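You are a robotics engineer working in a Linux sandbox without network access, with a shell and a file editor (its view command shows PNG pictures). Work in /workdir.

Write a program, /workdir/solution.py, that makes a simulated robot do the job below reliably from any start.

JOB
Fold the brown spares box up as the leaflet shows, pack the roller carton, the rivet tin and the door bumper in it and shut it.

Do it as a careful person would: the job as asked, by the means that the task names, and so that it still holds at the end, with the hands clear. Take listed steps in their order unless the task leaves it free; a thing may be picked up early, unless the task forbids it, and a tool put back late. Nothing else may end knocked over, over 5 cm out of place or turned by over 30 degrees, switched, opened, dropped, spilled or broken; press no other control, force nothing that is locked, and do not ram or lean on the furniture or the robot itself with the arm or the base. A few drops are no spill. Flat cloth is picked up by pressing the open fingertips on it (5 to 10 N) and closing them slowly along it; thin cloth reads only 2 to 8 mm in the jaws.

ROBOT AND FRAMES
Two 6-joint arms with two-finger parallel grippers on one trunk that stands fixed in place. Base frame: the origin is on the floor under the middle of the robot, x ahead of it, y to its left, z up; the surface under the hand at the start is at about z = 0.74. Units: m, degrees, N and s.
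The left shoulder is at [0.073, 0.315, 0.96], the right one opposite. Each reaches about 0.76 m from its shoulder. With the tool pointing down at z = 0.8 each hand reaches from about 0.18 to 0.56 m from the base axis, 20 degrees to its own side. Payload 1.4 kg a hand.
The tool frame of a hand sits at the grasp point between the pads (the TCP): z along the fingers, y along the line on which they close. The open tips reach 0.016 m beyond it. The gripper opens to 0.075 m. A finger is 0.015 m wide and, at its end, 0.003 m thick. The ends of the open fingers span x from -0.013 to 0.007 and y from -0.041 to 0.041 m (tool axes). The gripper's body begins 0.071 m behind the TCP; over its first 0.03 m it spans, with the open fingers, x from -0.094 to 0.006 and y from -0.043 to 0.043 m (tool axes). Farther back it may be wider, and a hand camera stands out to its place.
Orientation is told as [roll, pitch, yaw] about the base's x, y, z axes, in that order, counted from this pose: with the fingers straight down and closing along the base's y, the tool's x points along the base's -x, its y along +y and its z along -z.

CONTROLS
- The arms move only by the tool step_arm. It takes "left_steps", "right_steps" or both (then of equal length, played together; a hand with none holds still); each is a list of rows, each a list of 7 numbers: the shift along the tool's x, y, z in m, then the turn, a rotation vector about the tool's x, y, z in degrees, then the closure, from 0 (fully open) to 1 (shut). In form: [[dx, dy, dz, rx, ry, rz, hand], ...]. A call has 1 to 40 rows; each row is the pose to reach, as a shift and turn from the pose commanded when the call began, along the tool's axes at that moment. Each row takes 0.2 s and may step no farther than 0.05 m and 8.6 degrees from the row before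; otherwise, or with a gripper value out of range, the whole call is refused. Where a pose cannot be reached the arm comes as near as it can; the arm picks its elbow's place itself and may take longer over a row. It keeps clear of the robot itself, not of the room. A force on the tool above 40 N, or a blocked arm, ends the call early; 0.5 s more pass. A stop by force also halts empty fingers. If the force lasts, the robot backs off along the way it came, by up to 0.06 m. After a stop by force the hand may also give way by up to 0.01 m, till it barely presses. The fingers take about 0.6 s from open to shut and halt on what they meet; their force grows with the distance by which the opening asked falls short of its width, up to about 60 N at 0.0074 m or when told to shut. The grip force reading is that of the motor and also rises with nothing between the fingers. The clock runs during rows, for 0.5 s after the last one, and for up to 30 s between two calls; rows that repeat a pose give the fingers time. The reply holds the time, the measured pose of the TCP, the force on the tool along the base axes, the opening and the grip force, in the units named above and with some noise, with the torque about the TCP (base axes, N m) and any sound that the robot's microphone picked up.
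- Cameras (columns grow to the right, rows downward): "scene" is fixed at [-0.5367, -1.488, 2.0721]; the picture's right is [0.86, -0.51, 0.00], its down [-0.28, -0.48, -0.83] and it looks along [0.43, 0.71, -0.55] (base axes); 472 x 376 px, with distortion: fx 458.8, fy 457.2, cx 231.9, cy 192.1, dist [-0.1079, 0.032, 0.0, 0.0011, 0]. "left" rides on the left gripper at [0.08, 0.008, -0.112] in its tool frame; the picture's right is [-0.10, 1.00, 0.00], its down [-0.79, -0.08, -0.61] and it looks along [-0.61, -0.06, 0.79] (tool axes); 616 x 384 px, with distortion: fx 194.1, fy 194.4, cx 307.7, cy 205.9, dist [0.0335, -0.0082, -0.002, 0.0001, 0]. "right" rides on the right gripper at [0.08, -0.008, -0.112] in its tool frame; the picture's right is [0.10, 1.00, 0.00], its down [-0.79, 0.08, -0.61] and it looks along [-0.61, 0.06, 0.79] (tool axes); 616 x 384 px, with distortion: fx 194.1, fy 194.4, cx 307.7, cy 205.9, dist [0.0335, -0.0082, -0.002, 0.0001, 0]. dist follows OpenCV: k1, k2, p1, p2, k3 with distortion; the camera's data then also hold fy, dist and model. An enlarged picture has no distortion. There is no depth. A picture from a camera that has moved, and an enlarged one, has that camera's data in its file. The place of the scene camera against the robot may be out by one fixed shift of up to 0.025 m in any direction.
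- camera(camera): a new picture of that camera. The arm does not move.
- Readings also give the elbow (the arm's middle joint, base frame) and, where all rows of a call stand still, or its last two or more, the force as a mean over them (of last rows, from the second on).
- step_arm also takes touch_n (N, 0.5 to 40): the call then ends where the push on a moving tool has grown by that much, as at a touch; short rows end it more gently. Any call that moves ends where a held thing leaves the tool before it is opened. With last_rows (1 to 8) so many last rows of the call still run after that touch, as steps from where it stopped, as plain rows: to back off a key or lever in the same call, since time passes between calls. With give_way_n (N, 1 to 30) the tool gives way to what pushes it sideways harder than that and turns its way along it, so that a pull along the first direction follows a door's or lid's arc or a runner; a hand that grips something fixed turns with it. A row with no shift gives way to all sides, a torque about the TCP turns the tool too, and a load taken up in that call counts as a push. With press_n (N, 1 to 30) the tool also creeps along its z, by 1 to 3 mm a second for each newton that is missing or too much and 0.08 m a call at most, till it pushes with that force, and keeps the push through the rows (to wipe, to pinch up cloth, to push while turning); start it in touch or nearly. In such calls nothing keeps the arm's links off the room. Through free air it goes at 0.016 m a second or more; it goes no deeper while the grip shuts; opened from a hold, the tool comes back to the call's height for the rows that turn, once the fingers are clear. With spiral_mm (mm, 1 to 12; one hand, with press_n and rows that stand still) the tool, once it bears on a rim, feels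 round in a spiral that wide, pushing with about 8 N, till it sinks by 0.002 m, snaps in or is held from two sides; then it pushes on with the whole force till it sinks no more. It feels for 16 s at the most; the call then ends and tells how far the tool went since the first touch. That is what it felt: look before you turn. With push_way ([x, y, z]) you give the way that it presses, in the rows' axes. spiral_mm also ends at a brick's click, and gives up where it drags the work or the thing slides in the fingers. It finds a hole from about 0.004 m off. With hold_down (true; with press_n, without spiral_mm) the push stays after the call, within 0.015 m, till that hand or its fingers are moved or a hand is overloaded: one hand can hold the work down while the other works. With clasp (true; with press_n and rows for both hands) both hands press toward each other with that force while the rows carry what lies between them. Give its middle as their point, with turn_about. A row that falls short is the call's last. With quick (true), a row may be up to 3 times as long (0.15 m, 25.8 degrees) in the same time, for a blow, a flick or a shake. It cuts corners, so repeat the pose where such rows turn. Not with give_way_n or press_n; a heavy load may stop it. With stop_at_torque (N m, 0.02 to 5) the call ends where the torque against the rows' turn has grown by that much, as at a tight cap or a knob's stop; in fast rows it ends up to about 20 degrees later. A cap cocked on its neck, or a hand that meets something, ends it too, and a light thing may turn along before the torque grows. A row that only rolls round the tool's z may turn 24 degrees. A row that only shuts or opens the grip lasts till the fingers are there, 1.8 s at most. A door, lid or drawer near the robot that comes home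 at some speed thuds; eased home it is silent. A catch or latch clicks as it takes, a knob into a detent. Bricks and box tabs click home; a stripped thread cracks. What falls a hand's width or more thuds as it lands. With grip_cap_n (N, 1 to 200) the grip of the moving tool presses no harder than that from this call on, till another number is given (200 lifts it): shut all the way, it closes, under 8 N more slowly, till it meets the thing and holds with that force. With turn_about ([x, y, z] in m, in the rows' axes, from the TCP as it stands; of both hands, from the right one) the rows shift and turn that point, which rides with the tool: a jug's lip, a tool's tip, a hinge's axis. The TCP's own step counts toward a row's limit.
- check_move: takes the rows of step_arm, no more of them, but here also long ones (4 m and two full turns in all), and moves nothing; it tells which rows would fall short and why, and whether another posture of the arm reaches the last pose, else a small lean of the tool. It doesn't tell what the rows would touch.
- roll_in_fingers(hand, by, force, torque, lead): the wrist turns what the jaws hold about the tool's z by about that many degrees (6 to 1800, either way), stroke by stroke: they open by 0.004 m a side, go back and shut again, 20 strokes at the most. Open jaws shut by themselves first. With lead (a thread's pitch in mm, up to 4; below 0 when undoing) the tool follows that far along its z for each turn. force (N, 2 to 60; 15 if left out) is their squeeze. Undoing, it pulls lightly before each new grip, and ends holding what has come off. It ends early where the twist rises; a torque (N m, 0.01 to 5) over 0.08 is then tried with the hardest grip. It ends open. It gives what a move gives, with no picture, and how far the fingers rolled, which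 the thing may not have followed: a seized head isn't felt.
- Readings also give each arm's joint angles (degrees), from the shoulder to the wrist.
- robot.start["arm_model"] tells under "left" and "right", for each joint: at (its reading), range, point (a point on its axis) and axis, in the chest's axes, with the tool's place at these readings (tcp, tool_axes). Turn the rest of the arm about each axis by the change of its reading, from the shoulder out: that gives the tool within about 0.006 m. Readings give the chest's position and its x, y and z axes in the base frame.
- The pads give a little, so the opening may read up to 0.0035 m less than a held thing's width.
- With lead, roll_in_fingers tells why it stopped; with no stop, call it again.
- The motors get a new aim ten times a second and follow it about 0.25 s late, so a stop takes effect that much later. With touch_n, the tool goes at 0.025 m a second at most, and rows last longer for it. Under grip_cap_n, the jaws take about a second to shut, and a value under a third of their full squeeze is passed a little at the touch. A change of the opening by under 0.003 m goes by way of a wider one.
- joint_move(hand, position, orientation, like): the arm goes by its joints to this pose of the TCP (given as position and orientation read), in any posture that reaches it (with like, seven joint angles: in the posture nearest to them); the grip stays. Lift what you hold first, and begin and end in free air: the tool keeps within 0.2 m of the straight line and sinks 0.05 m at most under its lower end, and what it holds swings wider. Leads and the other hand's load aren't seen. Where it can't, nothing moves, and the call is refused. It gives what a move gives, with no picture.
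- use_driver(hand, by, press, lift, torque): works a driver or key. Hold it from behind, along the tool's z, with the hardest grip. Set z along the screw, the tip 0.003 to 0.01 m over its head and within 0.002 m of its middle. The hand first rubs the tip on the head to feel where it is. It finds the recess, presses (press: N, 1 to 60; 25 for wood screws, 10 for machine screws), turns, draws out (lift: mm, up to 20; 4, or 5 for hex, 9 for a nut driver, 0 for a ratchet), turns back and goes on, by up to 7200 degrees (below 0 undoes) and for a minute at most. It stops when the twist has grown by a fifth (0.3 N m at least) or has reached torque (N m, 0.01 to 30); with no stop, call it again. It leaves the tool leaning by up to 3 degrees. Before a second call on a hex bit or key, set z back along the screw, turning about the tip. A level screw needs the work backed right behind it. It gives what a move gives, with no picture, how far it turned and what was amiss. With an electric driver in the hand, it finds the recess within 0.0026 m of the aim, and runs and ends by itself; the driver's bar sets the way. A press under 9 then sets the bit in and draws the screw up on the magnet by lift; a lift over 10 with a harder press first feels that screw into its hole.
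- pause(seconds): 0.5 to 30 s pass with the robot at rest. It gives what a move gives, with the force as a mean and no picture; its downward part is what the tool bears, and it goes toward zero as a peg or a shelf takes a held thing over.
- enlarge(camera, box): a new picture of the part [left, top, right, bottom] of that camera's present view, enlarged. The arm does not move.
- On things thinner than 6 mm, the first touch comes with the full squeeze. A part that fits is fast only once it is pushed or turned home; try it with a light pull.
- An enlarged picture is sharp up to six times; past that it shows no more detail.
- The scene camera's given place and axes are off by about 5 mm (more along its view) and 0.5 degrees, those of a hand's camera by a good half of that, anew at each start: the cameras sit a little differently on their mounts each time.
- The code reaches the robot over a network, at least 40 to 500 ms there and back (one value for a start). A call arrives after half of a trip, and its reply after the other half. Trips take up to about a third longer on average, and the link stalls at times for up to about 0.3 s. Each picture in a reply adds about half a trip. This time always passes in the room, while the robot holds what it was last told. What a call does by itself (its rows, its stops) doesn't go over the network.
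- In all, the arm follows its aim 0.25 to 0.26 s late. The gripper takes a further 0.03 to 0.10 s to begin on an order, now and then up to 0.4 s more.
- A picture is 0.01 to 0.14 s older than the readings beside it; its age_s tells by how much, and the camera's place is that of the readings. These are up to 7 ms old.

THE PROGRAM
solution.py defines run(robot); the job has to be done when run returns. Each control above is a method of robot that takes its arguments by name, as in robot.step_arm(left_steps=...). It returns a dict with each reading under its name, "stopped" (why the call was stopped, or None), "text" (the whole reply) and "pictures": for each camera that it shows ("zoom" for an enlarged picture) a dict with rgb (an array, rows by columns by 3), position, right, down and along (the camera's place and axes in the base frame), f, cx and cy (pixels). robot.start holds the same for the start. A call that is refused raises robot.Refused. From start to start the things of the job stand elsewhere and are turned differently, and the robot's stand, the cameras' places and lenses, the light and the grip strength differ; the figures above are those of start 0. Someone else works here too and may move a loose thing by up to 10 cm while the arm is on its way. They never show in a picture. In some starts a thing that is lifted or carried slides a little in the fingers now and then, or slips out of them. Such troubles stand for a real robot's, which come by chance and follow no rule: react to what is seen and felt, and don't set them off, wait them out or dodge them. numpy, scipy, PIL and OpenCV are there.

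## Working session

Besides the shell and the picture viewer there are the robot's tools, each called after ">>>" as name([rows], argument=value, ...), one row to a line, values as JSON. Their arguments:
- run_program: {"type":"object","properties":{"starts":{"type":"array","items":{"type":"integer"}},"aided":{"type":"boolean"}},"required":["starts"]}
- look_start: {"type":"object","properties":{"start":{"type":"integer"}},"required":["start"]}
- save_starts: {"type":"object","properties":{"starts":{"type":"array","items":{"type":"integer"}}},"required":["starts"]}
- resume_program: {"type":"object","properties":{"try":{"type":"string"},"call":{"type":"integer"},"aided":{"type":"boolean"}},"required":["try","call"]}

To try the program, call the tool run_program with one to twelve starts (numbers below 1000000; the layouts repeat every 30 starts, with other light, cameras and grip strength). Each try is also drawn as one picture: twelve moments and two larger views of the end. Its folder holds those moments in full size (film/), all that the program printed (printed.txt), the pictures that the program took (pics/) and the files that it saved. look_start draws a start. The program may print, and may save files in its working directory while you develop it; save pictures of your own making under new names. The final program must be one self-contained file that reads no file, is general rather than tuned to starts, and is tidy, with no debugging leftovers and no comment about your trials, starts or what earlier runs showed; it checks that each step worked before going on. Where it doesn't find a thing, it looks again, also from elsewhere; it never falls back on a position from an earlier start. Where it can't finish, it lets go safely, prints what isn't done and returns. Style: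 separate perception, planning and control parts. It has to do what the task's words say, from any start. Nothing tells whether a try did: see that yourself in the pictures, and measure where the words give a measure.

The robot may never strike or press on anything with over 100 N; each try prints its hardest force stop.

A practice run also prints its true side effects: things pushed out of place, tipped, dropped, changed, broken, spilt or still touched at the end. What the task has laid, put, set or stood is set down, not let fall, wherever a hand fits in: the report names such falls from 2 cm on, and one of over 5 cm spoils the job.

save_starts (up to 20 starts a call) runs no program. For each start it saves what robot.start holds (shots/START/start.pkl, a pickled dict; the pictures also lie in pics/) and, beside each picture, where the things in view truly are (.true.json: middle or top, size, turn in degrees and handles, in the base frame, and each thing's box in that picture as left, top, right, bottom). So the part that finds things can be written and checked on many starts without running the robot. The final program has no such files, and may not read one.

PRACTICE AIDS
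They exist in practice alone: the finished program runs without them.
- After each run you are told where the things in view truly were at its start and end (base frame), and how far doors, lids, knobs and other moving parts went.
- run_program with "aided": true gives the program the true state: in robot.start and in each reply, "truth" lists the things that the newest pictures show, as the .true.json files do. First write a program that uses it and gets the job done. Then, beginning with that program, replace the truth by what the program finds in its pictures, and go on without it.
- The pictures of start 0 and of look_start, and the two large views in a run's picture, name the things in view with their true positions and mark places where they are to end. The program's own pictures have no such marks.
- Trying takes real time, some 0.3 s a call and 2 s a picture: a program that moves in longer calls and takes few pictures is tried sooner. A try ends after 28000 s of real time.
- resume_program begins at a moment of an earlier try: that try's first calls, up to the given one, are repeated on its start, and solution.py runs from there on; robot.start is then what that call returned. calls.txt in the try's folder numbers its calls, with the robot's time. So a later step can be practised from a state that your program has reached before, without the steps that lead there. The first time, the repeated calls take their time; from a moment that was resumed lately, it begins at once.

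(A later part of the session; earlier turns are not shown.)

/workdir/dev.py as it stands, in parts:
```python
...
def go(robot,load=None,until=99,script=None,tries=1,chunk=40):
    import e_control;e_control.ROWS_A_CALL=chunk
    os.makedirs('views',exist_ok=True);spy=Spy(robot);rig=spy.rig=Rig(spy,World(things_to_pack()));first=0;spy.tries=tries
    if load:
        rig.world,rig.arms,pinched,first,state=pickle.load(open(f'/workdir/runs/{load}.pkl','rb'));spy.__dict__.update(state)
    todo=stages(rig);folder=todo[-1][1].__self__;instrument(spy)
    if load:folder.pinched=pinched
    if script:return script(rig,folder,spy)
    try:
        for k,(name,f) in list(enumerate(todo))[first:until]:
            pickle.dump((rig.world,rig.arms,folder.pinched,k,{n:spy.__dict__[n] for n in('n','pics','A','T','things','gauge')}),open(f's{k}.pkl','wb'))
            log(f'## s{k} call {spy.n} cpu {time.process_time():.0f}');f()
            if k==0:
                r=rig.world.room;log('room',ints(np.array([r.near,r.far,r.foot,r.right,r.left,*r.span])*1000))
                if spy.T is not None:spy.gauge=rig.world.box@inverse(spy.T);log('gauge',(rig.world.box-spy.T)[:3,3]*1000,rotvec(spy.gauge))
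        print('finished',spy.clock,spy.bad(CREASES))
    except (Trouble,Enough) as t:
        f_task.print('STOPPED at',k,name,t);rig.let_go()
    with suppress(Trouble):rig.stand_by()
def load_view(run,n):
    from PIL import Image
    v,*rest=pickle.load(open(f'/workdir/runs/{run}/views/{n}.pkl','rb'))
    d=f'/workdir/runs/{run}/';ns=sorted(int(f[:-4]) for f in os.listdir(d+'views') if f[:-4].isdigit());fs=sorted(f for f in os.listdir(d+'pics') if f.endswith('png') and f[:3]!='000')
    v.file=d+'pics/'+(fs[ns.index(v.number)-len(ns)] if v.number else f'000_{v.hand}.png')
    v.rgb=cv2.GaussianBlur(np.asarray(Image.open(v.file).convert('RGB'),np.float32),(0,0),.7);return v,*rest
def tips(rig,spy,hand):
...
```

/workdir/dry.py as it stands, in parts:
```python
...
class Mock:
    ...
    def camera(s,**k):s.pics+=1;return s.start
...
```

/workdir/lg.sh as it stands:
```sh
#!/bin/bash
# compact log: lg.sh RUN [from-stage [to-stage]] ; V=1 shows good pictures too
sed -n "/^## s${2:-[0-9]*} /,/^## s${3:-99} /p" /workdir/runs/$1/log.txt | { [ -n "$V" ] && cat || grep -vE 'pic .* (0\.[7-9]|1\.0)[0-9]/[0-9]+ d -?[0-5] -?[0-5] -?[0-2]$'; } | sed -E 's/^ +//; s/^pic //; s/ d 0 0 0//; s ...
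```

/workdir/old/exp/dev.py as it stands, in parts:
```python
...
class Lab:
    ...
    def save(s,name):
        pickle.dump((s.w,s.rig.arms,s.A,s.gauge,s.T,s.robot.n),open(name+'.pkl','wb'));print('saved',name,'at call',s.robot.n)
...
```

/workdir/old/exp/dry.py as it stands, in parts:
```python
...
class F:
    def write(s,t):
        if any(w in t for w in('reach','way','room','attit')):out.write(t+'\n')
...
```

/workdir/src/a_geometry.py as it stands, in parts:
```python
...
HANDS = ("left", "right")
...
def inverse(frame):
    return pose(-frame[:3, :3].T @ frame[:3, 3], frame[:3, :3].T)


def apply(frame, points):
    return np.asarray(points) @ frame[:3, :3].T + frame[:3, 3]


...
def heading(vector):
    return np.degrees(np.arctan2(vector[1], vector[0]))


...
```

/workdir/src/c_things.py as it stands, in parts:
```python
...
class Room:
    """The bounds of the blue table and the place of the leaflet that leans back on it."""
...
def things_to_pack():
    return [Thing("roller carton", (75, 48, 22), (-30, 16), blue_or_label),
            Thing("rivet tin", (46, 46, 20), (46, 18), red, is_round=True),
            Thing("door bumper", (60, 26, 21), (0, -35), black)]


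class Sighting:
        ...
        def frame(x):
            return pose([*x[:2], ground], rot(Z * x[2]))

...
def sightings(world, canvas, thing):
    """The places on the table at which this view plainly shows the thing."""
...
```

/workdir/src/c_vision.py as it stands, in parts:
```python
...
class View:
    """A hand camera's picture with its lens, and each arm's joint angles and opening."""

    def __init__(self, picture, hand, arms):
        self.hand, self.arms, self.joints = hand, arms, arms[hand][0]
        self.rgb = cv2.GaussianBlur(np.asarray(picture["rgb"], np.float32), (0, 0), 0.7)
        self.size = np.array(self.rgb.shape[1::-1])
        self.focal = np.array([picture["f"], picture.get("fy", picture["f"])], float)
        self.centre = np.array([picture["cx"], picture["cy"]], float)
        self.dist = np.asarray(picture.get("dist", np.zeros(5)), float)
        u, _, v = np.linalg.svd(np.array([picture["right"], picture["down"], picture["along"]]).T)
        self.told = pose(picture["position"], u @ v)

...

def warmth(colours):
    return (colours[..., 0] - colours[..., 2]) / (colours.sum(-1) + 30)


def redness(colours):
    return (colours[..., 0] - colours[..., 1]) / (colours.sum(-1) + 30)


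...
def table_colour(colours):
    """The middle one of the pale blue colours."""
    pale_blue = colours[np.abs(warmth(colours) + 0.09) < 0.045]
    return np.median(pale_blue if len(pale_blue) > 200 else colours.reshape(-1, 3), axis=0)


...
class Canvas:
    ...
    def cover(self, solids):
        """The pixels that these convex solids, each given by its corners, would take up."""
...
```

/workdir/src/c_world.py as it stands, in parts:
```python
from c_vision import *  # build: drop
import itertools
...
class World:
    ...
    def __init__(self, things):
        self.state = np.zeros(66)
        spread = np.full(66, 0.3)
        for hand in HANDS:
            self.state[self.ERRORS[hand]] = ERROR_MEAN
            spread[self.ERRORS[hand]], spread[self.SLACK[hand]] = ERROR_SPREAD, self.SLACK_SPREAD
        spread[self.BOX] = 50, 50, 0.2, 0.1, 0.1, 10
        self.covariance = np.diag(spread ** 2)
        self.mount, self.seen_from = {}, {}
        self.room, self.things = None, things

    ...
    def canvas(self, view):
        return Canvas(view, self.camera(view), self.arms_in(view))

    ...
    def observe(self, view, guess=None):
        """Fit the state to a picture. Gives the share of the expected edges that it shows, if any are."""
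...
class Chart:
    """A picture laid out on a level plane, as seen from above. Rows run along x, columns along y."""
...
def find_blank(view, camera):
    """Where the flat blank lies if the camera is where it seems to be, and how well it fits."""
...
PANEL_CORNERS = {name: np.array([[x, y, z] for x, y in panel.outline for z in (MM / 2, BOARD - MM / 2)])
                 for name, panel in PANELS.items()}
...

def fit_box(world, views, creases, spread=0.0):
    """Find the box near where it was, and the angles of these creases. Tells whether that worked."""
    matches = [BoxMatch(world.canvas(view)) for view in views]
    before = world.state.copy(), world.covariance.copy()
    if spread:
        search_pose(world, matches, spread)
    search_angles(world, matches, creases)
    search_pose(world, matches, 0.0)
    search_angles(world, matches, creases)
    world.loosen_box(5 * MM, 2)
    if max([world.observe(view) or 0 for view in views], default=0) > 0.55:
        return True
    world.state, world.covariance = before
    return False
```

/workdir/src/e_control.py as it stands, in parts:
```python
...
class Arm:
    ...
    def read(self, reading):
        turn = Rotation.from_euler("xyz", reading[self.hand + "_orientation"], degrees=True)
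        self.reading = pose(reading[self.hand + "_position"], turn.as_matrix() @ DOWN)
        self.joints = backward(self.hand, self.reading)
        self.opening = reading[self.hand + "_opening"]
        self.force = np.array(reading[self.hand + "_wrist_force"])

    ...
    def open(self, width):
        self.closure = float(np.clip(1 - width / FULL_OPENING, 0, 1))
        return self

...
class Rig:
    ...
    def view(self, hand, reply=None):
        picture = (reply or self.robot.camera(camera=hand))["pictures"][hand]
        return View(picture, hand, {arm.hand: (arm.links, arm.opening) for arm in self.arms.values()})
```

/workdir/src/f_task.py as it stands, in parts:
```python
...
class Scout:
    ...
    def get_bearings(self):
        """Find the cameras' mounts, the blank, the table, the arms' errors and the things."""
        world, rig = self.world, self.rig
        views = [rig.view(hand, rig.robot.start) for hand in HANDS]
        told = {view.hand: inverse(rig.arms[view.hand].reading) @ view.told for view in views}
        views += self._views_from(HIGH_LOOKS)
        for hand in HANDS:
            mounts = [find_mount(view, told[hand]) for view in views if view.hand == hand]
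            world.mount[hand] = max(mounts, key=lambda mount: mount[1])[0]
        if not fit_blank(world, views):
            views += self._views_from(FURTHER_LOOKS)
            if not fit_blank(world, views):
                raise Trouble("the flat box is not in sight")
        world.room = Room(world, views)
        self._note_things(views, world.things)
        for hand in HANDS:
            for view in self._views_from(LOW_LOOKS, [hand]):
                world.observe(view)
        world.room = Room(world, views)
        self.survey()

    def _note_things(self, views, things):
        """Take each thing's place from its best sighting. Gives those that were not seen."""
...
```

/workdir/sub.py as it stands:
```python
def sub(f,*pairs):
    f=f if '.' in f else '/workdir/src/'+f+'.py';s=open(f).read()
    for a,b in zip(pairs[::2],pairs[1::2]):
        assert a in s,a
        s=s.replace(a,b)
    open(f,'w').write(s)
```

```bash
cd /workdir && ls runs/069_start3/views | sort -n | tr '\n' ' '; cat > /tmp/t.py <<'E'
import sys; sys.path.insert(0,'/workdir')
from dev import *
from PIL import Image
import c_things
run,n,k=sys.argv[1],sys.argv[2],int(sys.argv[3])
v,T,A,things,g,w=load_view(run,n);w.observe(v);th=things_to_pack()[k];c=w.canvas(v)
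S=c_things.Sighting
class S2(S):
    def __init__(s,*a):
        super().__init__(*a);print('sighting',s.overlap,s.shown,s.area,s.frame[:2,3],s.size)
c_things.Sighting=S2
list(sightings(w,c,th));print(things[th.name],w.things[k].size)
ms=th.coloured(c)
Image.fromarray(np.hstack([c.rgb,np.dstack([ms[0]*255,c.open*90,ms[-1]*200])]).astype(np.uint8)).save('/workdir/pics/thing.png')
E
cp /tmp/t.py t_see.py; python t_see.py 069_start3 42 2
```

```text
0l.pkl 0r.pkl fit38.pkl fit50.pkl fit62.pkl fit74.pkl 3.pkl 4.pkl 7.pkl 8.pkl 11.pkl 13.pkl 15.pkl 17.pkl 19.pkl 22.pkl 24.pkl 26.pkl 28.pkl 30.pkl 33.pkl 34.pkl 37.pkl 38.pkl 41.pkl 45.pkl 46.pkl 49.pkl 50.pkl 53.pkl 57.pkl 58.pkl 61.pkl 62.pkl 65.pkl 69.pkl 70.pkl 73.pkl 74.pkl Traceback (most recent call last):
  File "/workdir/t_see.py", line 6, in <module>
    v,T,A,things,g,w=load_view(run,n);w.observe(v);th=things_to_pack()[k];c=w.canvas(v)
                     ~~~~~~~~~^^^^^^^
  File "/workdir/dev.py", line 100, in load_view
    v,*rest=pickle.load(open(f'/workdir/runs/{run}/views/{n}.pkl','rb'))
                        ~~~~^^^^^^^^^^^^^^^^^^^^^^^^^^^^^^^^^^^^^^^^^^^
FileNotFoundError: [Errno 2] No such file or directory: '/workdir/runs/069_start3/views/42.pkl'
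```

View /workdir/pics/thing.png

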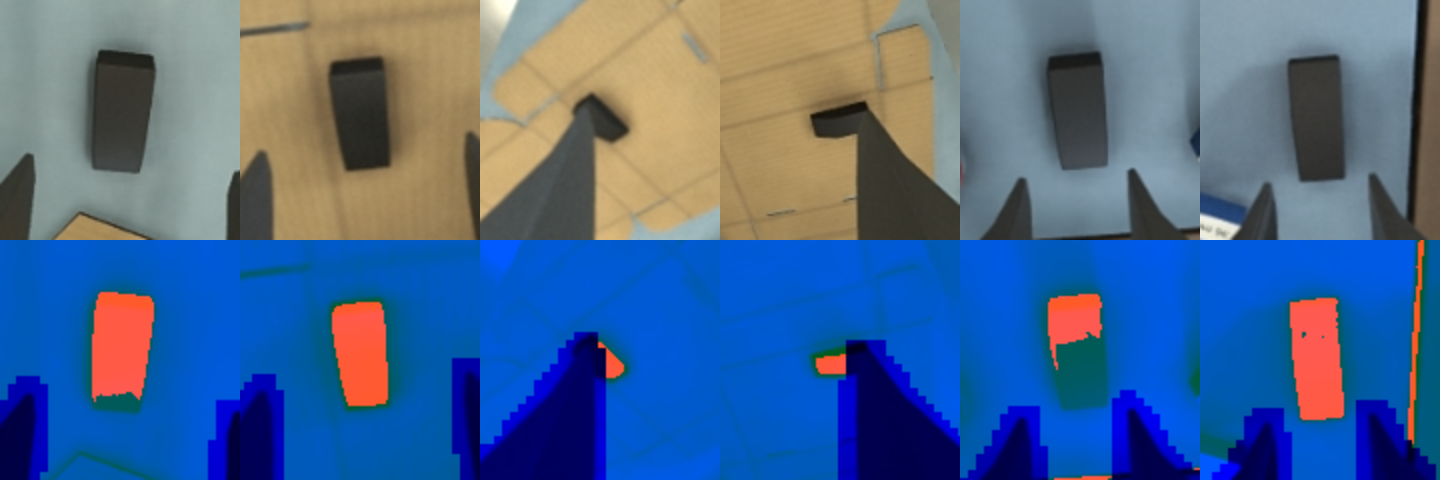

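```bash
cd /workdir && python t_see.py 069_start3 41 2
```

```text
{'name': 'door bumper', 'centre': [0.359, -0.356, 0.75], 'size': [0.06, 0.026, 0.021], 'yaw': -88.0, 'tilt': 0, 'foot_top_z': [0.74, 0.761]} [0.1 0.  0. ]
```

View /workdir/pics/thing.png

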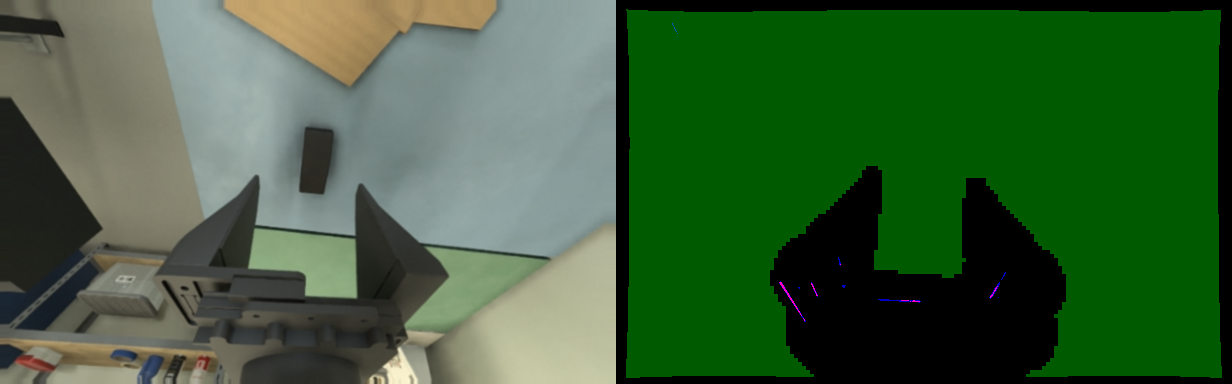

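```bash
cd /workdir && cat > /tmp/t.py <<'E'
import sys; sys.path.insert(0,'/workdir')
from dev import *
import glob
np.set_printoptions(precision=3)
def stats(v,cam,box):
    ch=Chart(v,cam,(0.3,-0.4),(0.22,0.68),0.005)
    loc=apply(inverse(box),ch.places)
    under=(np.abs(loc+65*MM*Y)<mm(160,280,9)).all(-1);on=(np.abs(loc)<mm(80,70,9)).all(-1)
    t=ch.rgb[ch.seen&~under];b=ch.rgb[ch.seen&on]
    if len(t)<50 or len(b)<20:return None
    t=t[t.mean(1)>=np.median(t.mean(1))*.7];b=b[b.mean(1)>=np.percentile(b.mean(1),80)*.7]
    t=np.median(t,0);b=np.median(b,0)
    return [t.mean(),warmth(t),redness(t),b.mean(),warmth(b),redness(b)]
for run in ['069_start3','069_start0','069_start10','069_start14','069_start24','069_start18','068_start9','064_start9','063_start3']:
    R={'left':[],'right':[]}
    for f in glob.glob(f'runs/{run}/views/[0-9]*.pkl'):
        n=f.split('/')[-1][:-4]
        if n.isdigit() and 11<int(n)<70:
            v,T,A,th,g,w=load_view(run,n);s=stats(v,w.camera(v),T)
            if s:R[v.hand].append(s)
    for h in R:
        if R[h]:print(run,h,len(R[h]),' '.join(f'{a:.3g}..{b:.3g}' for a,b in zip(np.min(R[h],0),np.max(R[h],0))))
R=[]
for n in range(30):
    st=pickle.load(open(f'shots/{n}/start.pkl','rb'))
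    for h in HANDS:
        v=View(st['pictures'][h],h,{h:(0,0)});q,b=find_blank(v,v.told)
        s=stats(v,v.told,b) if q>.4 else None
        if s:R.append(s)
print(len(R),np.percentile(R,[0,10,50,90,100],axis=0))
E
python /tmp/t.py
```

```text
069_start3 left 11 70.4..182 -0.0532..-0.00288 -0.046..-0.0138 138..169 0.16..0.167 0.0567..0.0599
069_start3 right 11 49.5..189 -0.0501..0.0499 -0.0455..0.00645 132..158 0.173..0.177 0.0627..0.0635
069_start0 left 10 54.5..161 -0.0411..-0.00051 -0.0331..-0.00388 110..145 0.165..0.17 0.0657..0.0697
069_start0 right 6 145..163 -0.0603..-0.0533 -0.0433..-0.0415 116..142 0.15..0.154 0.0535..0.057
069_start10 left 11 47.2..126 -0.0985..-0.0272 -0.0539..-0.0118 91.1..118 0.133..0.135 0.0549..0.0577
069_start10 right 11 54.6..162 -0.0879..0.000411 -0.0513..-0.00349 112..135 0.139..0.144 0.0564..0.0599
069_start14 left 10 129..166 -0.0974..-0.0769 -0.0577..-0.0458 133..157 0.139..0.141 0.053..0.0544
069_start14 right 10 44.1..159 -0.0949..0.011 -0.0579..-0.00195 118..141 0.136..0.143 0.0498..0.0536
069_start24 left 11 53.2..171 -0.0863..-0.0225 -0.0497..-0.0129 113..145 0.152..0.158 0.0593..0.0656
069_start24 right 11 45.1..187 -0.0838..0.0191 -0.0509..0.00125 63.9..136 0.000892..0.148 -0.00413..0.0588
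069_start18 left 10 78.8..176 -0.0793..-0.0453 -0.0531..-0.0346 67.5..147 -0.0198..0.156 -0.0135..0.0587
069_start18 right 10 62..171 -0.0866..0.014 -0.0602..-0.0106 141..165 0.136..0.14 0.0446..0.0463
064_start9 left 10 55.5..159 -0.0924..-0.0133 -0.0585..-0.0122 103..137 0.137..0.144 0.0493..0.0544
064_start9 right 11 54.5..197 -0.0754..0.0102 -0.0469..-0.00144 56.5..154 0.0235..0.146 0.000394..0.0549
063_start3 left 10 68..175 -0.0546..-0.00459 -0.0468..-0.0133 125..162 0.161..0.167 0.0567..0.061
063_start3 right 12 44.9..180 -0.0491..0.0529 -0.0454..0.00943 55.5..161 0.0401..0.177 0.00172..0.064
58 [[101.502  -0.112  -0.061 101.252   0.111   0.043]
 [116.696  -0.091  -0.057 111.522   0.134   0.048]
 [140.242  -0.079  -0.05  131.336   0.145   0.056]
 [162.587  -0.06   -0.04  147.32    0.162   0.063]
 [184.109  -0.032  -0.029 162.55    0.18    0.088]]
```

```bash
cd /workdir && python - <<'E'
from sub import sub
sub('c_vision','''    def __init__(self, picture, hand, arms):
        self.hand, self.arms, self.joints = hand, arms, arms[hand][0]
        self.rgb = cv2.GaussianBlur(np.asarray(picture["rgb"], np.float32), (0, 0), 0.7)
''','''    def __init__(self, picture, hand, arms, cast=1):
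        self.hand, self.arms, self.joints = hand, arms, arms[hand][0]
        self.rgb = cv2.GaussianBlur(np.asarray(picture["rgb"], np.float32), (0, 0), 0.7) / cast
''','''colours[np.abs(warmth(colours) + 0.09) < 0.045]''','''colours[(np.abs(warmth(colours) + 0.08) < 0.04) & (colours.mean(-1) > 70)]''')
sub('c_world','''        self.mount, self.seen_from = {}, {}
''','''        self.mount, self.cast, self.seen_from = {}, dict.fromkeys(HANDS, 1), {}
''','''def fit_box(world''','''def colour_cast(world, views):
    """By what a camera multiplies red, green and blue, to judge by the flat blank."""
    panels = [apply(world.box, PANEL_CORNERS[name]) for name in ("floor", "lid")]
    colours = np.vstack([canvas.rgb[canvas.open & (canvas.cover(panels) > 0)] + 1
                         for canvas in map(world.canvas, views)])
    return np.median(colours / colours.mean(1, keepdims=True), axis=0) / BOARD_COLOUR


def fit_box(world''')
sub('c_vision','''def warmth(colours):''','''BOARD_COLOUR = np.float32([1.216, 1.036, 0.748])


def warmth(colours):''')
sub('e_control','''        return View(picture, hand, {arm.hand: (arm.links, arm.opening) for arm in self.arms.values()})''','''        arms = {arm.hand: (arm.links, arm.opening) for arm in self.arms.values()}
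        return View(picture, hand, arms, self.world.cast[hand])''')
sub('f_task','''        world.room = Room(world, views)
        self._note_things(views, world.things)
''','''        for hand in HANDS:
            world.cast[hand] = colour_cast(world, [view for view in views if view.hand == hand])
        for view in views:
            view.rgb /= world.cast[view.hand]
        world.room = Room(world, views)
        self._note_things(views, world.things)
''')
s=open('dev.py').read()
s=s.replace("(0,0),.7);return v,*rest","(0,0),.7)/getattr(rest[-1],'cast',{v.hand:1})[v.hand];return v,*rest")
s=s.replace("spy.__dict__.update(state)","spy.__dict__.update(state);rig.world.__dict__.setdefault('cast',dict.fromkeys(HANDS,1))")
open('dev.py','w').write(s)
E
./lg.sh 069_start10 2 | cut -c1-1500; grep -n '##' runs/069_start10/log.txt; tail -12 runs/069_start10/trace.txt; cat src/d_plan.py
```

```text
## s2 call 53;# lifting edge of inner 53 t119;# sliding box 53 t119;box 356 -13 -2 err 0 0 -0.0 
s3 call 70;# folding side+ 70 t154;# lifting edge of side+ 70 t154;# sliding box 70 t154;box 355 -20 -1 err 0 0 -0.1 inner=4/10;box 357 -21 -1 err 2 1 0.2 inner=5/10 side+=79/80
s4 call 100;# folding side- 100 t223;# lifting edge of side- 100 t223;# sliding box 100 t223;box 383 -23 -1 err 0 0 0.0 ;!! STOPPED at 4 fold sides lifting edge of side-;
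1:## s0 call 0 cpu 1
31:## s1 call 38 cpu 18
42:## s2 call 53 cpu 25
52:## s3 call 70 cpu 27
68:## s4 call 100 cpu 38
102 l 2 1 74 op 0 ln 15 | box 357 -20 -1 err 2 1 0.2 | 0 2 10 0 0 0 80 -1 -1 0 0 0 0 0 
105 l -3 1 4 op 0 ln 15 | r -1 -195 3 op 0 ln -10 | box 357 -20 -1 err 1 0 -0.0 | 0 2 10 0 0 0 80 -1 -1 0 0 0 0 0 
106 l 2 3 4 op 0 ln 15 | r 3 -195 3 op 0 ln -10 | box 383 -23 -1 err -26 2 -0.8 | 0 2 10 0 0 0 80 -1 -1 0 0 0 0 0 
107 l 2 3 4 op 0 ln 15 | r 4 -195 3 op 0 ln -10 | box 383 -23 -1 err 5 1 0.1 | 0 2 10 0 0 0 80 -1 -1 0 0 0 0 0 
108 l 2 2 5 op 0 ln 15 | r 4 -195 3 op 0 ln -10 | box 383 -23 -1 err 5 1 0.2 | 0 2 10 0 0 0 80 -1 -1 0 0 0 0 0 
109 l 1 5 72 op 0 ln 15 | r 5 -196 71 op 0 ln -10 | box 383 -23 -1 err 5 1 0.3 | 0 2 10 0 0 0 80 -1 -1 0 0 0 0 0 
112 r -48 -275 221 op 74 ln -0 | box 383 -23 -1 err 0 0 0.0 | 0 2 10 0 0 0 80 -1 -1 0 0 0 0 0 
113 l -117 31 33 op 75 ln 10 | box 383 -23 -1 err 0 0 0.0 | 0 2 10 0 0 0 80 -1 -1 0 0 0 0 0 
115 l -80 32 4 op 0 ln 9 | box 376 -22 0 err 6 -1 -0.9 | 0 2 10 0 0 0 80 -1 -1 0 2 0 0 0 
116 l -110 33 57 op 75 ln 10 | box 378 -22 -0 err 4 0 -0.6 | 0 2 10 0 0 0 80 -1 -1 0 2 0 0 0 
117 l -107 38 136 op 75 ln 10 | box 378 -22 0 err 4 0 -0.6 | 0 2 10 0 0 0 80 -1 -1 0 2 0 0 0 
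118 l -47 321 221 op 75 ln -2 | box 378 -21 0 err 4 -1 -0.6 | 0 2 10 0 0 0 80 -1 -1 0 2 0 0 0 
from c_things import *  # build: drop

# ======================================================================================
# Planning: attitudes of the hands, clearances and free ways
# ======================================================================================


def attitude(azimuth, lean_x=0.0, lean_y=0.0):
    """Fingers down with their slanted edge towards the azimuth; the wrist leans to +x and +y."""
    return rot(Y * lean_x) @ rot(-X * lean_y) @ rot(Z * azimuth) @ DOWN


def attitudes(liked, leeway=(20, 10, 10)):
    """Attitudes (azimuth, lean to x, lean to y) around a liked one, the nearest first."""
    shares = [(0, -0.5, 0.5, -1, 1) if spare else (0,) for spare in leeway]
    shares = sorted(itertools.product(*shares), key=np.linalg.norm)
    return [attitude(*angles) for angles in np.array(liked) + np.array(shares) * leeway]


class Step:
    """A pose of a hand, with its opening, the force it exerts and the creases' angles by then."""

    def __init__(self, tool, opening=0.0, push=(0, 0, 0), speed=0.1, angles=None, dwell=0.0):
        self.tool, self.opening, self.speed, self.dwell = tool, opening, speed, dwell
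        self.push, self.angles = np.asarray(push, float), angles or {}

    def within(self, frame):
        return Step(frame @ self.tool, self.opening, frame[:3, :3] @ self.push, self.speed,
                    self.angles, self.dwell)

    def held_for(self, seconds):
        return Step(self.tool, self.opening, self.push, self.speed, self.angles, seconds)


def pushing(hand, joints, push):
    """The joint aims at which the soft arm exerts this force."""
    if not push.any():
        return joints
    return joints + tip_jacobian(hand, joints) @ push / JOINT_STIFFNESS * (1 + GEAR_GIVE)


def told_balls(hand, joints):
    """The parts that the robot keeps apart, where it takes them to be."""
    return np.vstack([carried(forward(hand, joints), BODY_BALLS), arm_balls(hand, joints)])


def gap_to_box(box, angles, balls):
    """The gap to the panels that do not lie flat on the table."""
    frames = fold(angles)
    return min([gaps_to_block(carried(inverse(box @ frames[name]), balls), block).min()
                for name, block in zip(PANELS, PANEL_BLOCKS) if raised(name, frames[name])] + [1.0])


class Posture:
    """An arm's shape, both where it truly is and where its controller takes it to be."""

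    def __init__(self, world, hand, joints, opening, push=np.zeros(3)):
        self.world, self.joints = world, joints
        self.aim = pushing(hand, joints, push)
        self.true = np.vstack([hand_balls(world.tool(hand, joints), opening),
                               arm_balls(hand, joints)])
        self.told = told_balls(hand, self.aim)

    @classmethod
    def at(cls, world, hand, step):
        return cls(world, hand, world.joints_for(hand, step.tool), step.opening, step.push)

    def rooms(self, box=None, angles=None, touching=False, handled=None):
        """How much is to spare in each respect. While touching, the fingertips do not count."""
        world = self.world
        balls = self.true[self.true[:, 3] > 7 * MM] if touching else self.true
        bonus = 8 * MM * touching
        others = world.others(handled)
        return {"joints": min(spare_travel(self.joints), spare_travel(self.aim)),
                "platform": min(gaps_to_block(b, PLATFORM).min() for b in (self.true, self.told)) - 5 * MM,
                "table": (balls[:, 2] - balls[:, 3]).min() - TABLE_Z + bonus,
                "box": gap_to_box(world.box if box is None else box,
                                  {**world.angles, **(angles or {})}, balls) + bonus,
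                "things": min([thing.gaps(self.true).min() for thing in others] + [1.0]) + bonus,
                "room": world.room.gaps(self.true).min() if world.room else 1.0}

    def gap_to(self, other):
        return min(gap_between(self.true, other.true), gap_between(self.told, other.told)) - 10 * MM


class Job:
    """What a hand is to do: a move for each of some variants, the best liked one first.

    A move is a list of phases, and a phase is a list of steps in the box's frame.
    """

    def __init__(self, hand, move_for, variants, handled=None):
        self.hand, self.move_for, self.variants, self.handled = hand, move_for, variants, handled

    def options(self, world, boxes):
        for variant in self.variants:
            move = self.move_for(variant)
            steps = sum(move, [])
            steps = steps[::max(2, len(steps) // 12)] + [phase[-1] for phase in move]
            room, postures = np.inf, []
            for box in boxes:
                postures.append([])
                for step in itertools.takewhile(lambda _: room > -10 * MM, steps):
                    postures[-1].append(Posture.at(world, self.hand, step.within(box)))
                    room = min(room, *postures[-1][-1].rooms(box, step.angles, True, self.handled).values())
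            yield room, move, postures


def choose_moves(world, *jobs, boxes=None, wanted=14 * MM):
    """For one job or two, the best liked moves that leave the wanted room, or else the most."""
    seen = [[], [] if len(jobs) == 2 else [(np.inf, None, [])]]
    best, choice = -3 * MM, None
    for options in itertools.zip_longest(*(job.options(world, boxes or [world.box]) for job in jobs)):
        for k, option in enumerate(options):
            if option is None or option[0] <= best:
                continue
            seen[k].append(option)
            for partner in seen[1 - k]:
                room = min(option[0], partner[0])
                for a, b in itertools.chain(*map(itertools.product, option[2], partner[2])):
                    room = min(room, a.gap_to(b)) if room > best else room
                if room > best + 2 * MM * bool(choice):
                    best, choice = room, [option[1], partner[1]][::1 - 2 * k]
        if best >= wanted:
            break
    world.chosen = choice, best  # build: drop
    if not choice:
        raise Trouble("the hands have no room to work")
    return choice[:len(jobs)]


def find_way(world, hand, start, goal, opening, other, apart):
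    """Joint angles that lead through free air to a goal so far apart from the other arm, or None."""
    def room(joints):
        posture = Posture(world, hand, joints, opening)
        return np.array([*posture.rooms().values(), posture.gap_to(other)])

    if room(goal)[-1] < apart:
        return None
    ends = [(joints, room(joints) - 2 * MM) for joints in (start, goal)]

    def clear(joints):
        needed = [spare + np.abs(joints - end).max() * 0.3 * MM for end, spare in ends]
        return (room(joints) > np.minimum(np.minimum(*needed), mm(4, 12, 25, 20, 20, 20, 15))).all()

    def passes(a, b):
        count = int(np.abs((b - a) * [1, 1, 1, 0.6, 0.5, 0.3]).max() / 2.5) + 1
        shares = sorted(np.arange(1, count) / count, key=lambda share: abs(share - 0.5))
        return all(clear(a + (b - a) * share) for share in shares)

    def stops(joints):
        tool = world.tool(hand, joints)
        aside = np.sign(ARM_BASE[hand][1]) * Y
        shifts = [Z * 0.05, Z * 0.12, (Z + aside) * 0.08, aside * 0.1, Z * 0.2, (Z + aside) * 0.16]
        return [world.joints_for(hand, pose(shift) @ tool) for shift in shifts]

    random = np.random.default_rng(0)
    fixed = [stop for pair in zip(stops(start), stops(goal)) for stop in pair] + [REST[hand]]
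    drawn = [start + (goal - start) * random.uniform() + random.normal(0, 20, 6) for _ in range(120)]
    if passes(start, goal):
        return [goal]
    trees = [[[start]], [[goal]]]
    for stop in filter(clear, fixed + drawn):
        ways = [next((way + [stop] for way in tree[:8] if passes(way[-1], stop)), None)
                for tree in trees]
        if all(ways):
            return ways[0][1:] + ways[1][-2::-1]
        for tree, way in zip(trees, ways):
            tree += [way] if way else []
    return None


REST = {hand: backward(hand, pose([0.33, side * 0.3, 0.98], attitude(-side * 20)))
        for hand, side in zip(HANDS, (1, -1))}
```

```bash
cd /workdir && sed -n 1,60p src/b_arm.py; cat > /tmp/t.py <<'E'
import sys; sys.path.insert(0,'/workdir')
from dev import *
o=[]
for n in range(30):
    st=pickle.load(open(f'shots/{n}/start.pkl','rb'));r=[]
    for h in HANDS:
        v=View(st['pictures'][h],h,{h:(0,0)});q,b=find_blank(v,v.told);r.append(f'{q:.2f}@{heading(b[:,0]):.0f}')
    o.append(f'{n}: '+' '.join(r))
print('; '.join(o));print({k:v for k,v in st['pictures']['left'].items() if k!='rgb'})
E
python /tmp/t.py; cat dry.py
```

```text
from a_geometry import *  # build: drop
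from scipy.spatial.distance import cdist

# ======================================================================================
# Model of the arms
# ======================================================================================

JOINT_LIMITS = np.array([[-148, 148], [-88, 118], [2, 175], [-88, 88], [-88, 88], [-118, 118.0]])
JOINT_FRICTION = np.array([0.22, 0.8, 0.4, 0.35, 0.45, 0.35])  # how far a joint trails its aim
JOINT_STIFFNESS = np.radians([80, 80, 80, 10, 10, 10])  # N m a degree
GEAR_GIVE = 0.08  # of a joint's strain; the readings do not show it
JOINT_AXES = (Z, Y, Y, Y, Z, X)
LINKS = mm((0, 0, 0), (20, 0, 0), (0, 0, 264), (245, 0, 60), (74, 0, 0), (0, 0, 0))
FLANGE = pose(mm(166.3, 0, -44), rot(Y * 90))
ARM_BASE = {"left": mm(60, 300, 960), "right": mm(60, -300, 960)}
FULL_OPENING = 75 * MM
TIP = mm(0, 0, 16)


def link_frames(hand, joints):
    frame, frames = pose(ARM_BASE[hand]), []
    for link, axis, angle in zip(LINKS, JOINT_AXES, joints - [0, 0, 90, 0, 0, 0]):
        frame = frame @ pose(link, rot(axis * angle))
        frames.append(frame)
    return frames


def forward(hand, joints):
    return link_frames(hand, joints)[-1] @ FLANGE


def backward(hand, tool):
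    """Joint angles for a tool pose. Beyond the arm's reach the elbow leaves its limits."""
    wrist = tool @ inverse(FLANGE)
    x, y, z = wrist[:3, 3] - ARM_BASE[hand]
    swing = np.degrees(np.arctan2(y, x))
    rest = rot(-Z * swing) @ wrist[:3, :3]
    yaw = np.degrees(np.arcsin(np.clip(rest[1, 0], -1, 1)))
    pitch = wrap(np.degrees(np.arctan2(-rest[2, 0], rest[0, 0])) - 90) + 90
    rest = rot(-Z * yaw) @ rot(-Y * pitch) @ rest
    roll = np.degrees(np.arctan2(rest[2, 1], rest[1, 1]))
    out = np.hypot(x, y) - LINKS[1, 0] - LINKS[4, 0] * cos(pitch)
    up = z + LINKS[4, 0] * sin(pitch)
    upper, fore = LINKS[2, 2], np.linalg.norm(LINKS[3])
    stretch = (out ** 2 + up ** 2 - upper ** 2 - fore ** 2) / (2 * upper * fore)
    bend = np.degrees(np.arccos(np.clip(stretch, -1, 1))) - 500 * max(stretch - 0.97, 0)
    lift = np.degrees(np.arctan2(out, up) - np.arctan2(fore * sin(bend), upper + fore * cos(bend)))
    elbow = bend + np.degrees(np.arctan2(LINKS[3, 2], LINKS[3, 0]))
    return np.array([swing, lift, elbow, pitch - lift - elbow + 90, yaw, roll])


def joint_margin(joints):
    return min((joints - JOINT_LIMITS[:, 0]).min(), (JOINT_LIMITS[:, 1] - joints).min())


def spare_travel(joints):
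    """Roughly how far the hand is from the end of a joint's range or of the arm's reach."""
    bend = joints[2] - np.degrees(np.arctan2(LINKS[3, 2], LINKS[3, 0]))
    stretch = np.sign(bend) * 0.516 * (1 - cos(bend / 2))
    return min(joint_margin(joints) * 2.5 * MM, stretch - 5 * MM)
0: 0.49@0 0.75@4; 1: 0.76@-16 0.81@-24; 2: 0.73@-4 0.85@-8; 3: 0.84@-16 0.82@-16; 4: 0.74@8 0.64@8; 5: 0.36@-40 0.80@-40; 6: 0.64@0 0.81@4; 7: 0.73@-8 0.78@-12; 8: 0.64@-12 0.78@-12; 9: 0.83@-8 0.75@-12; 10: 0.76@-12 0.81@-12; 11: 0.46@-20 0.80@-12; 12: 0.71@-12 0.86@-12; 13: 0.66@-20 0.84@-20; 14: 0.89@8 0.81@8; 15: 0.71@-12 0.77@-12; 16: 0.81@-12 0.80@-8; 17: 0.69@-16 0.84@-20; 18: 0.82@160 0.77@156; 19: 0.87@8 0.81@12; 20: 0.80@-4 0.75@-12; 21: 0.77@0 0.77@0; 22: 0.77@0 0.61@0; 23: 0.78@24 0.78@24; 24: 0.82@4 0.66@4; 25: 0.50@-28 0.82@-24; 26: 0.48@4 0.72@-4; 27: 0.69@-4 0.87@-8; 28: 0.77@4 0.87@4; 29: 0.68@-8 0.75@-8
{'position': array([0.2, 0.1, 1.1]), 'right': array([ 0.1,  1. , -0. ]), 'down': array([ 0.8, -0.1,  0.6]), 'along': array([ 0.6, -0.1, -0.8]), 'f': 194.1, 'cx': 307.7, 'cy': 205.9, 'fy': 194.4, 'dist': array([ 0., -0., -0.,  0.,  0.]), 'model': 'radial', 'age_s': 0.052}
"""kinematic dry run with ideal perception: python dry.py starts..."""
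from dev import *
import json,collections
RIGHT=[-463,-515,-660,-460,-560,-560,-510,-560,-660,-560,-460,-660,-615,-560,-565,-460,-612,-660,-560,-610,-560,-560,-505,-660,-512,-660,-612,-562,-665,-555]
SPAN=[238,248,157,178,326,230,247,217,300,322,292,230,228,233,227,202,212,222,227,299,265,225,230,353,222,230,234,263,267,233]
NEAR=[2,2,2,1,2,2,1,2,2,2,0,2,0,1,0,1,1,1,2,0,2,2,2,0,2,2,0,0,0,0]
class Mock:
    class Refused(Exception):pass
    def __init__(s,n):
        s.start=pickle.load(open(f'/workdir/shots/{n}/start.pkl','rb'));s.r=dict(s.start,text='click',stopped=None);s.n=s.rows=s.pics=0;s.what='start';s.worst={};s.count=collections.Counter()
        s.T={h:Arm(h,None,s.start).reading for h in HANDS};s.op={h:.075 for h in HANDS};s.min=0;s.handled=None
        T={}
        for c in ['scene','right','left']:
            for t in json.load(open(f'/workdir/shots/{n}/pics/000_{c}.true.json'))['things']: T[t['name']]=t
        s.B,_=true_state(list(T.values()));s.things={k:pose([*t['centre'][:2],.74],rot(Z*t['yaw'])) for k,t in T.items() if 'yaw' in t and 'centre' in t}
        if s.B[0,0]<0:s.B=s.B@pose(rotation=rot(Z*180)) if n!=18 else pose([.43,-.02,.74],rot(Z*-23))
    def mark(s,what):s.what=what;s.count[what]+=1
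    def step_arm(s,**k):
        s.n+=1;base=dict(s.T);hs=[h for h in HANDS if h+'_steps' in k];w=s.rig.world
        for i in range(len(k[hs[0]+'_steps'])):
            s.rows+=1
            for h in hs:
                r=k[h+'_steps'][i];s.T[h]=base[h]@pose(r[:3],rot(r[3:6]));s.op[h]=(1-r[6])*.075
            if i%2:continue
            b={h:told_balls(h,backward(h,s.T[h])) for h in HANDS}
            for key,v in[('arms',gap_between(*b.values()))]+[('plat '+h[0],gaps_to_block(b[h],PLATFORM).min()+.005) for h in hs]+[('joint '+h[0],spare_travel(backward(h,s.T[h]))+.012) for h in hs]:
                if v<s.worst.get((s.what,key),.015):s.worst[s.what,key]=v;'-w' in sys.argv and print(s.n,i,key,round(v*1000),[ints(apply(inverse(w.box)@s.T[h],TIP)*1000) for h in HANDS])
        for h in hs:
            s.r[h+'_position']=s.T[h][:3,3];s.r[h+'_orientation']=Rotation.from_matrix(s.T[h][:3,:3]@DOWN).as_euler('xyz',degrees=True);s.r[h+'_opening']=max(s.op[h],s.min,.05*s.what.startswith('lifting'))
        return dict(s.r)
    def joint_move(s,**k):return dict(s.r)
    def camera(s,**k):s.pics+=1;return s.start
def dry(n):
    m=Mock(n);w=World(things_to_pack());rig=m.rig=Rig(m,w);rng=np.random.default_rng(n)
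    def fit_blank(world,views):
        world.place_box(m.B)
        for h in HANDS:world.state[world.ERRORS[h]]+=rng.normal(0,.8,17)*ERROR_SPREAD
        return True
    def room(world,views):
        r=Room.__new__(Room);r.near=.175+.05*NEAR[n];r.foot=r.near+.36+rng.uniform(-.01,.01);r.far=r.foot+.12;r.right=RIGHT[n]*MM;r.left=r.right+.94;r.span=r.right+SPAN[n]*MM+np.array([0,.44]);return r
    def note(s,views,things):
        for t in things:t.frame=m.things[t.name]
        return []
    carry_=Packer.__dict__.get('_carry0',Packer._carry);Packer._carry0=carry_
    def carry2(s,hand,thing,move):
        g=inverse(thing.frame)@w.box@move[1][-1].tool;m.things[thing.name]=w.box@move[3][-1].tool@inverse(g);m.min=thing.size[1]
        if '-v' in sys.argv:print('  ',hand,thing.name,ints(thing.frame[:2,3]*1000),'->',ints(m.things[thing.name][:2,3]*1000),'tilt',np.degrees(np.arccos(-g[2,2])).round())
        carry_(s,hand,thing,move);m.min=0
    Packer._carry=carry2;Scout._note_things=note
    f_task.fit_blank=fit_blank;f_task.Room=room;f_task.fit_box=lambda *a,**k:True;f_task.find_mount=lambda v,t:(t,1);World.observe=lambda *a:1
    t0=time.time()
    try:
        for name,f in stages(rig)[:int(os.environ.get('N',99))]:
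            t=time.time();f()
            if '-v' in sys.argv:print(m.what,'room',round(w.chosen[1]*1000),'cpu',round(time.time()-t),'t',m.rows//5)
        rig.stand_by()
    except Trouble as t:print('  STOPPED',name,t)
    print(n,'cpu',round(time.time()-t0),'s',m.rows//5,'calls',m.n,'pics',m.pics,{k[-16:]:v for k,v in m.count.items() if v>2},{k[0][-10:]+':'+k[1]:round(v*1000) for k,v in m.worst.items()},flush=True)
if __name__=='__main__':
    for a in sys.argv[1:]:
        if a[0]!='-':dry(int(a))
```

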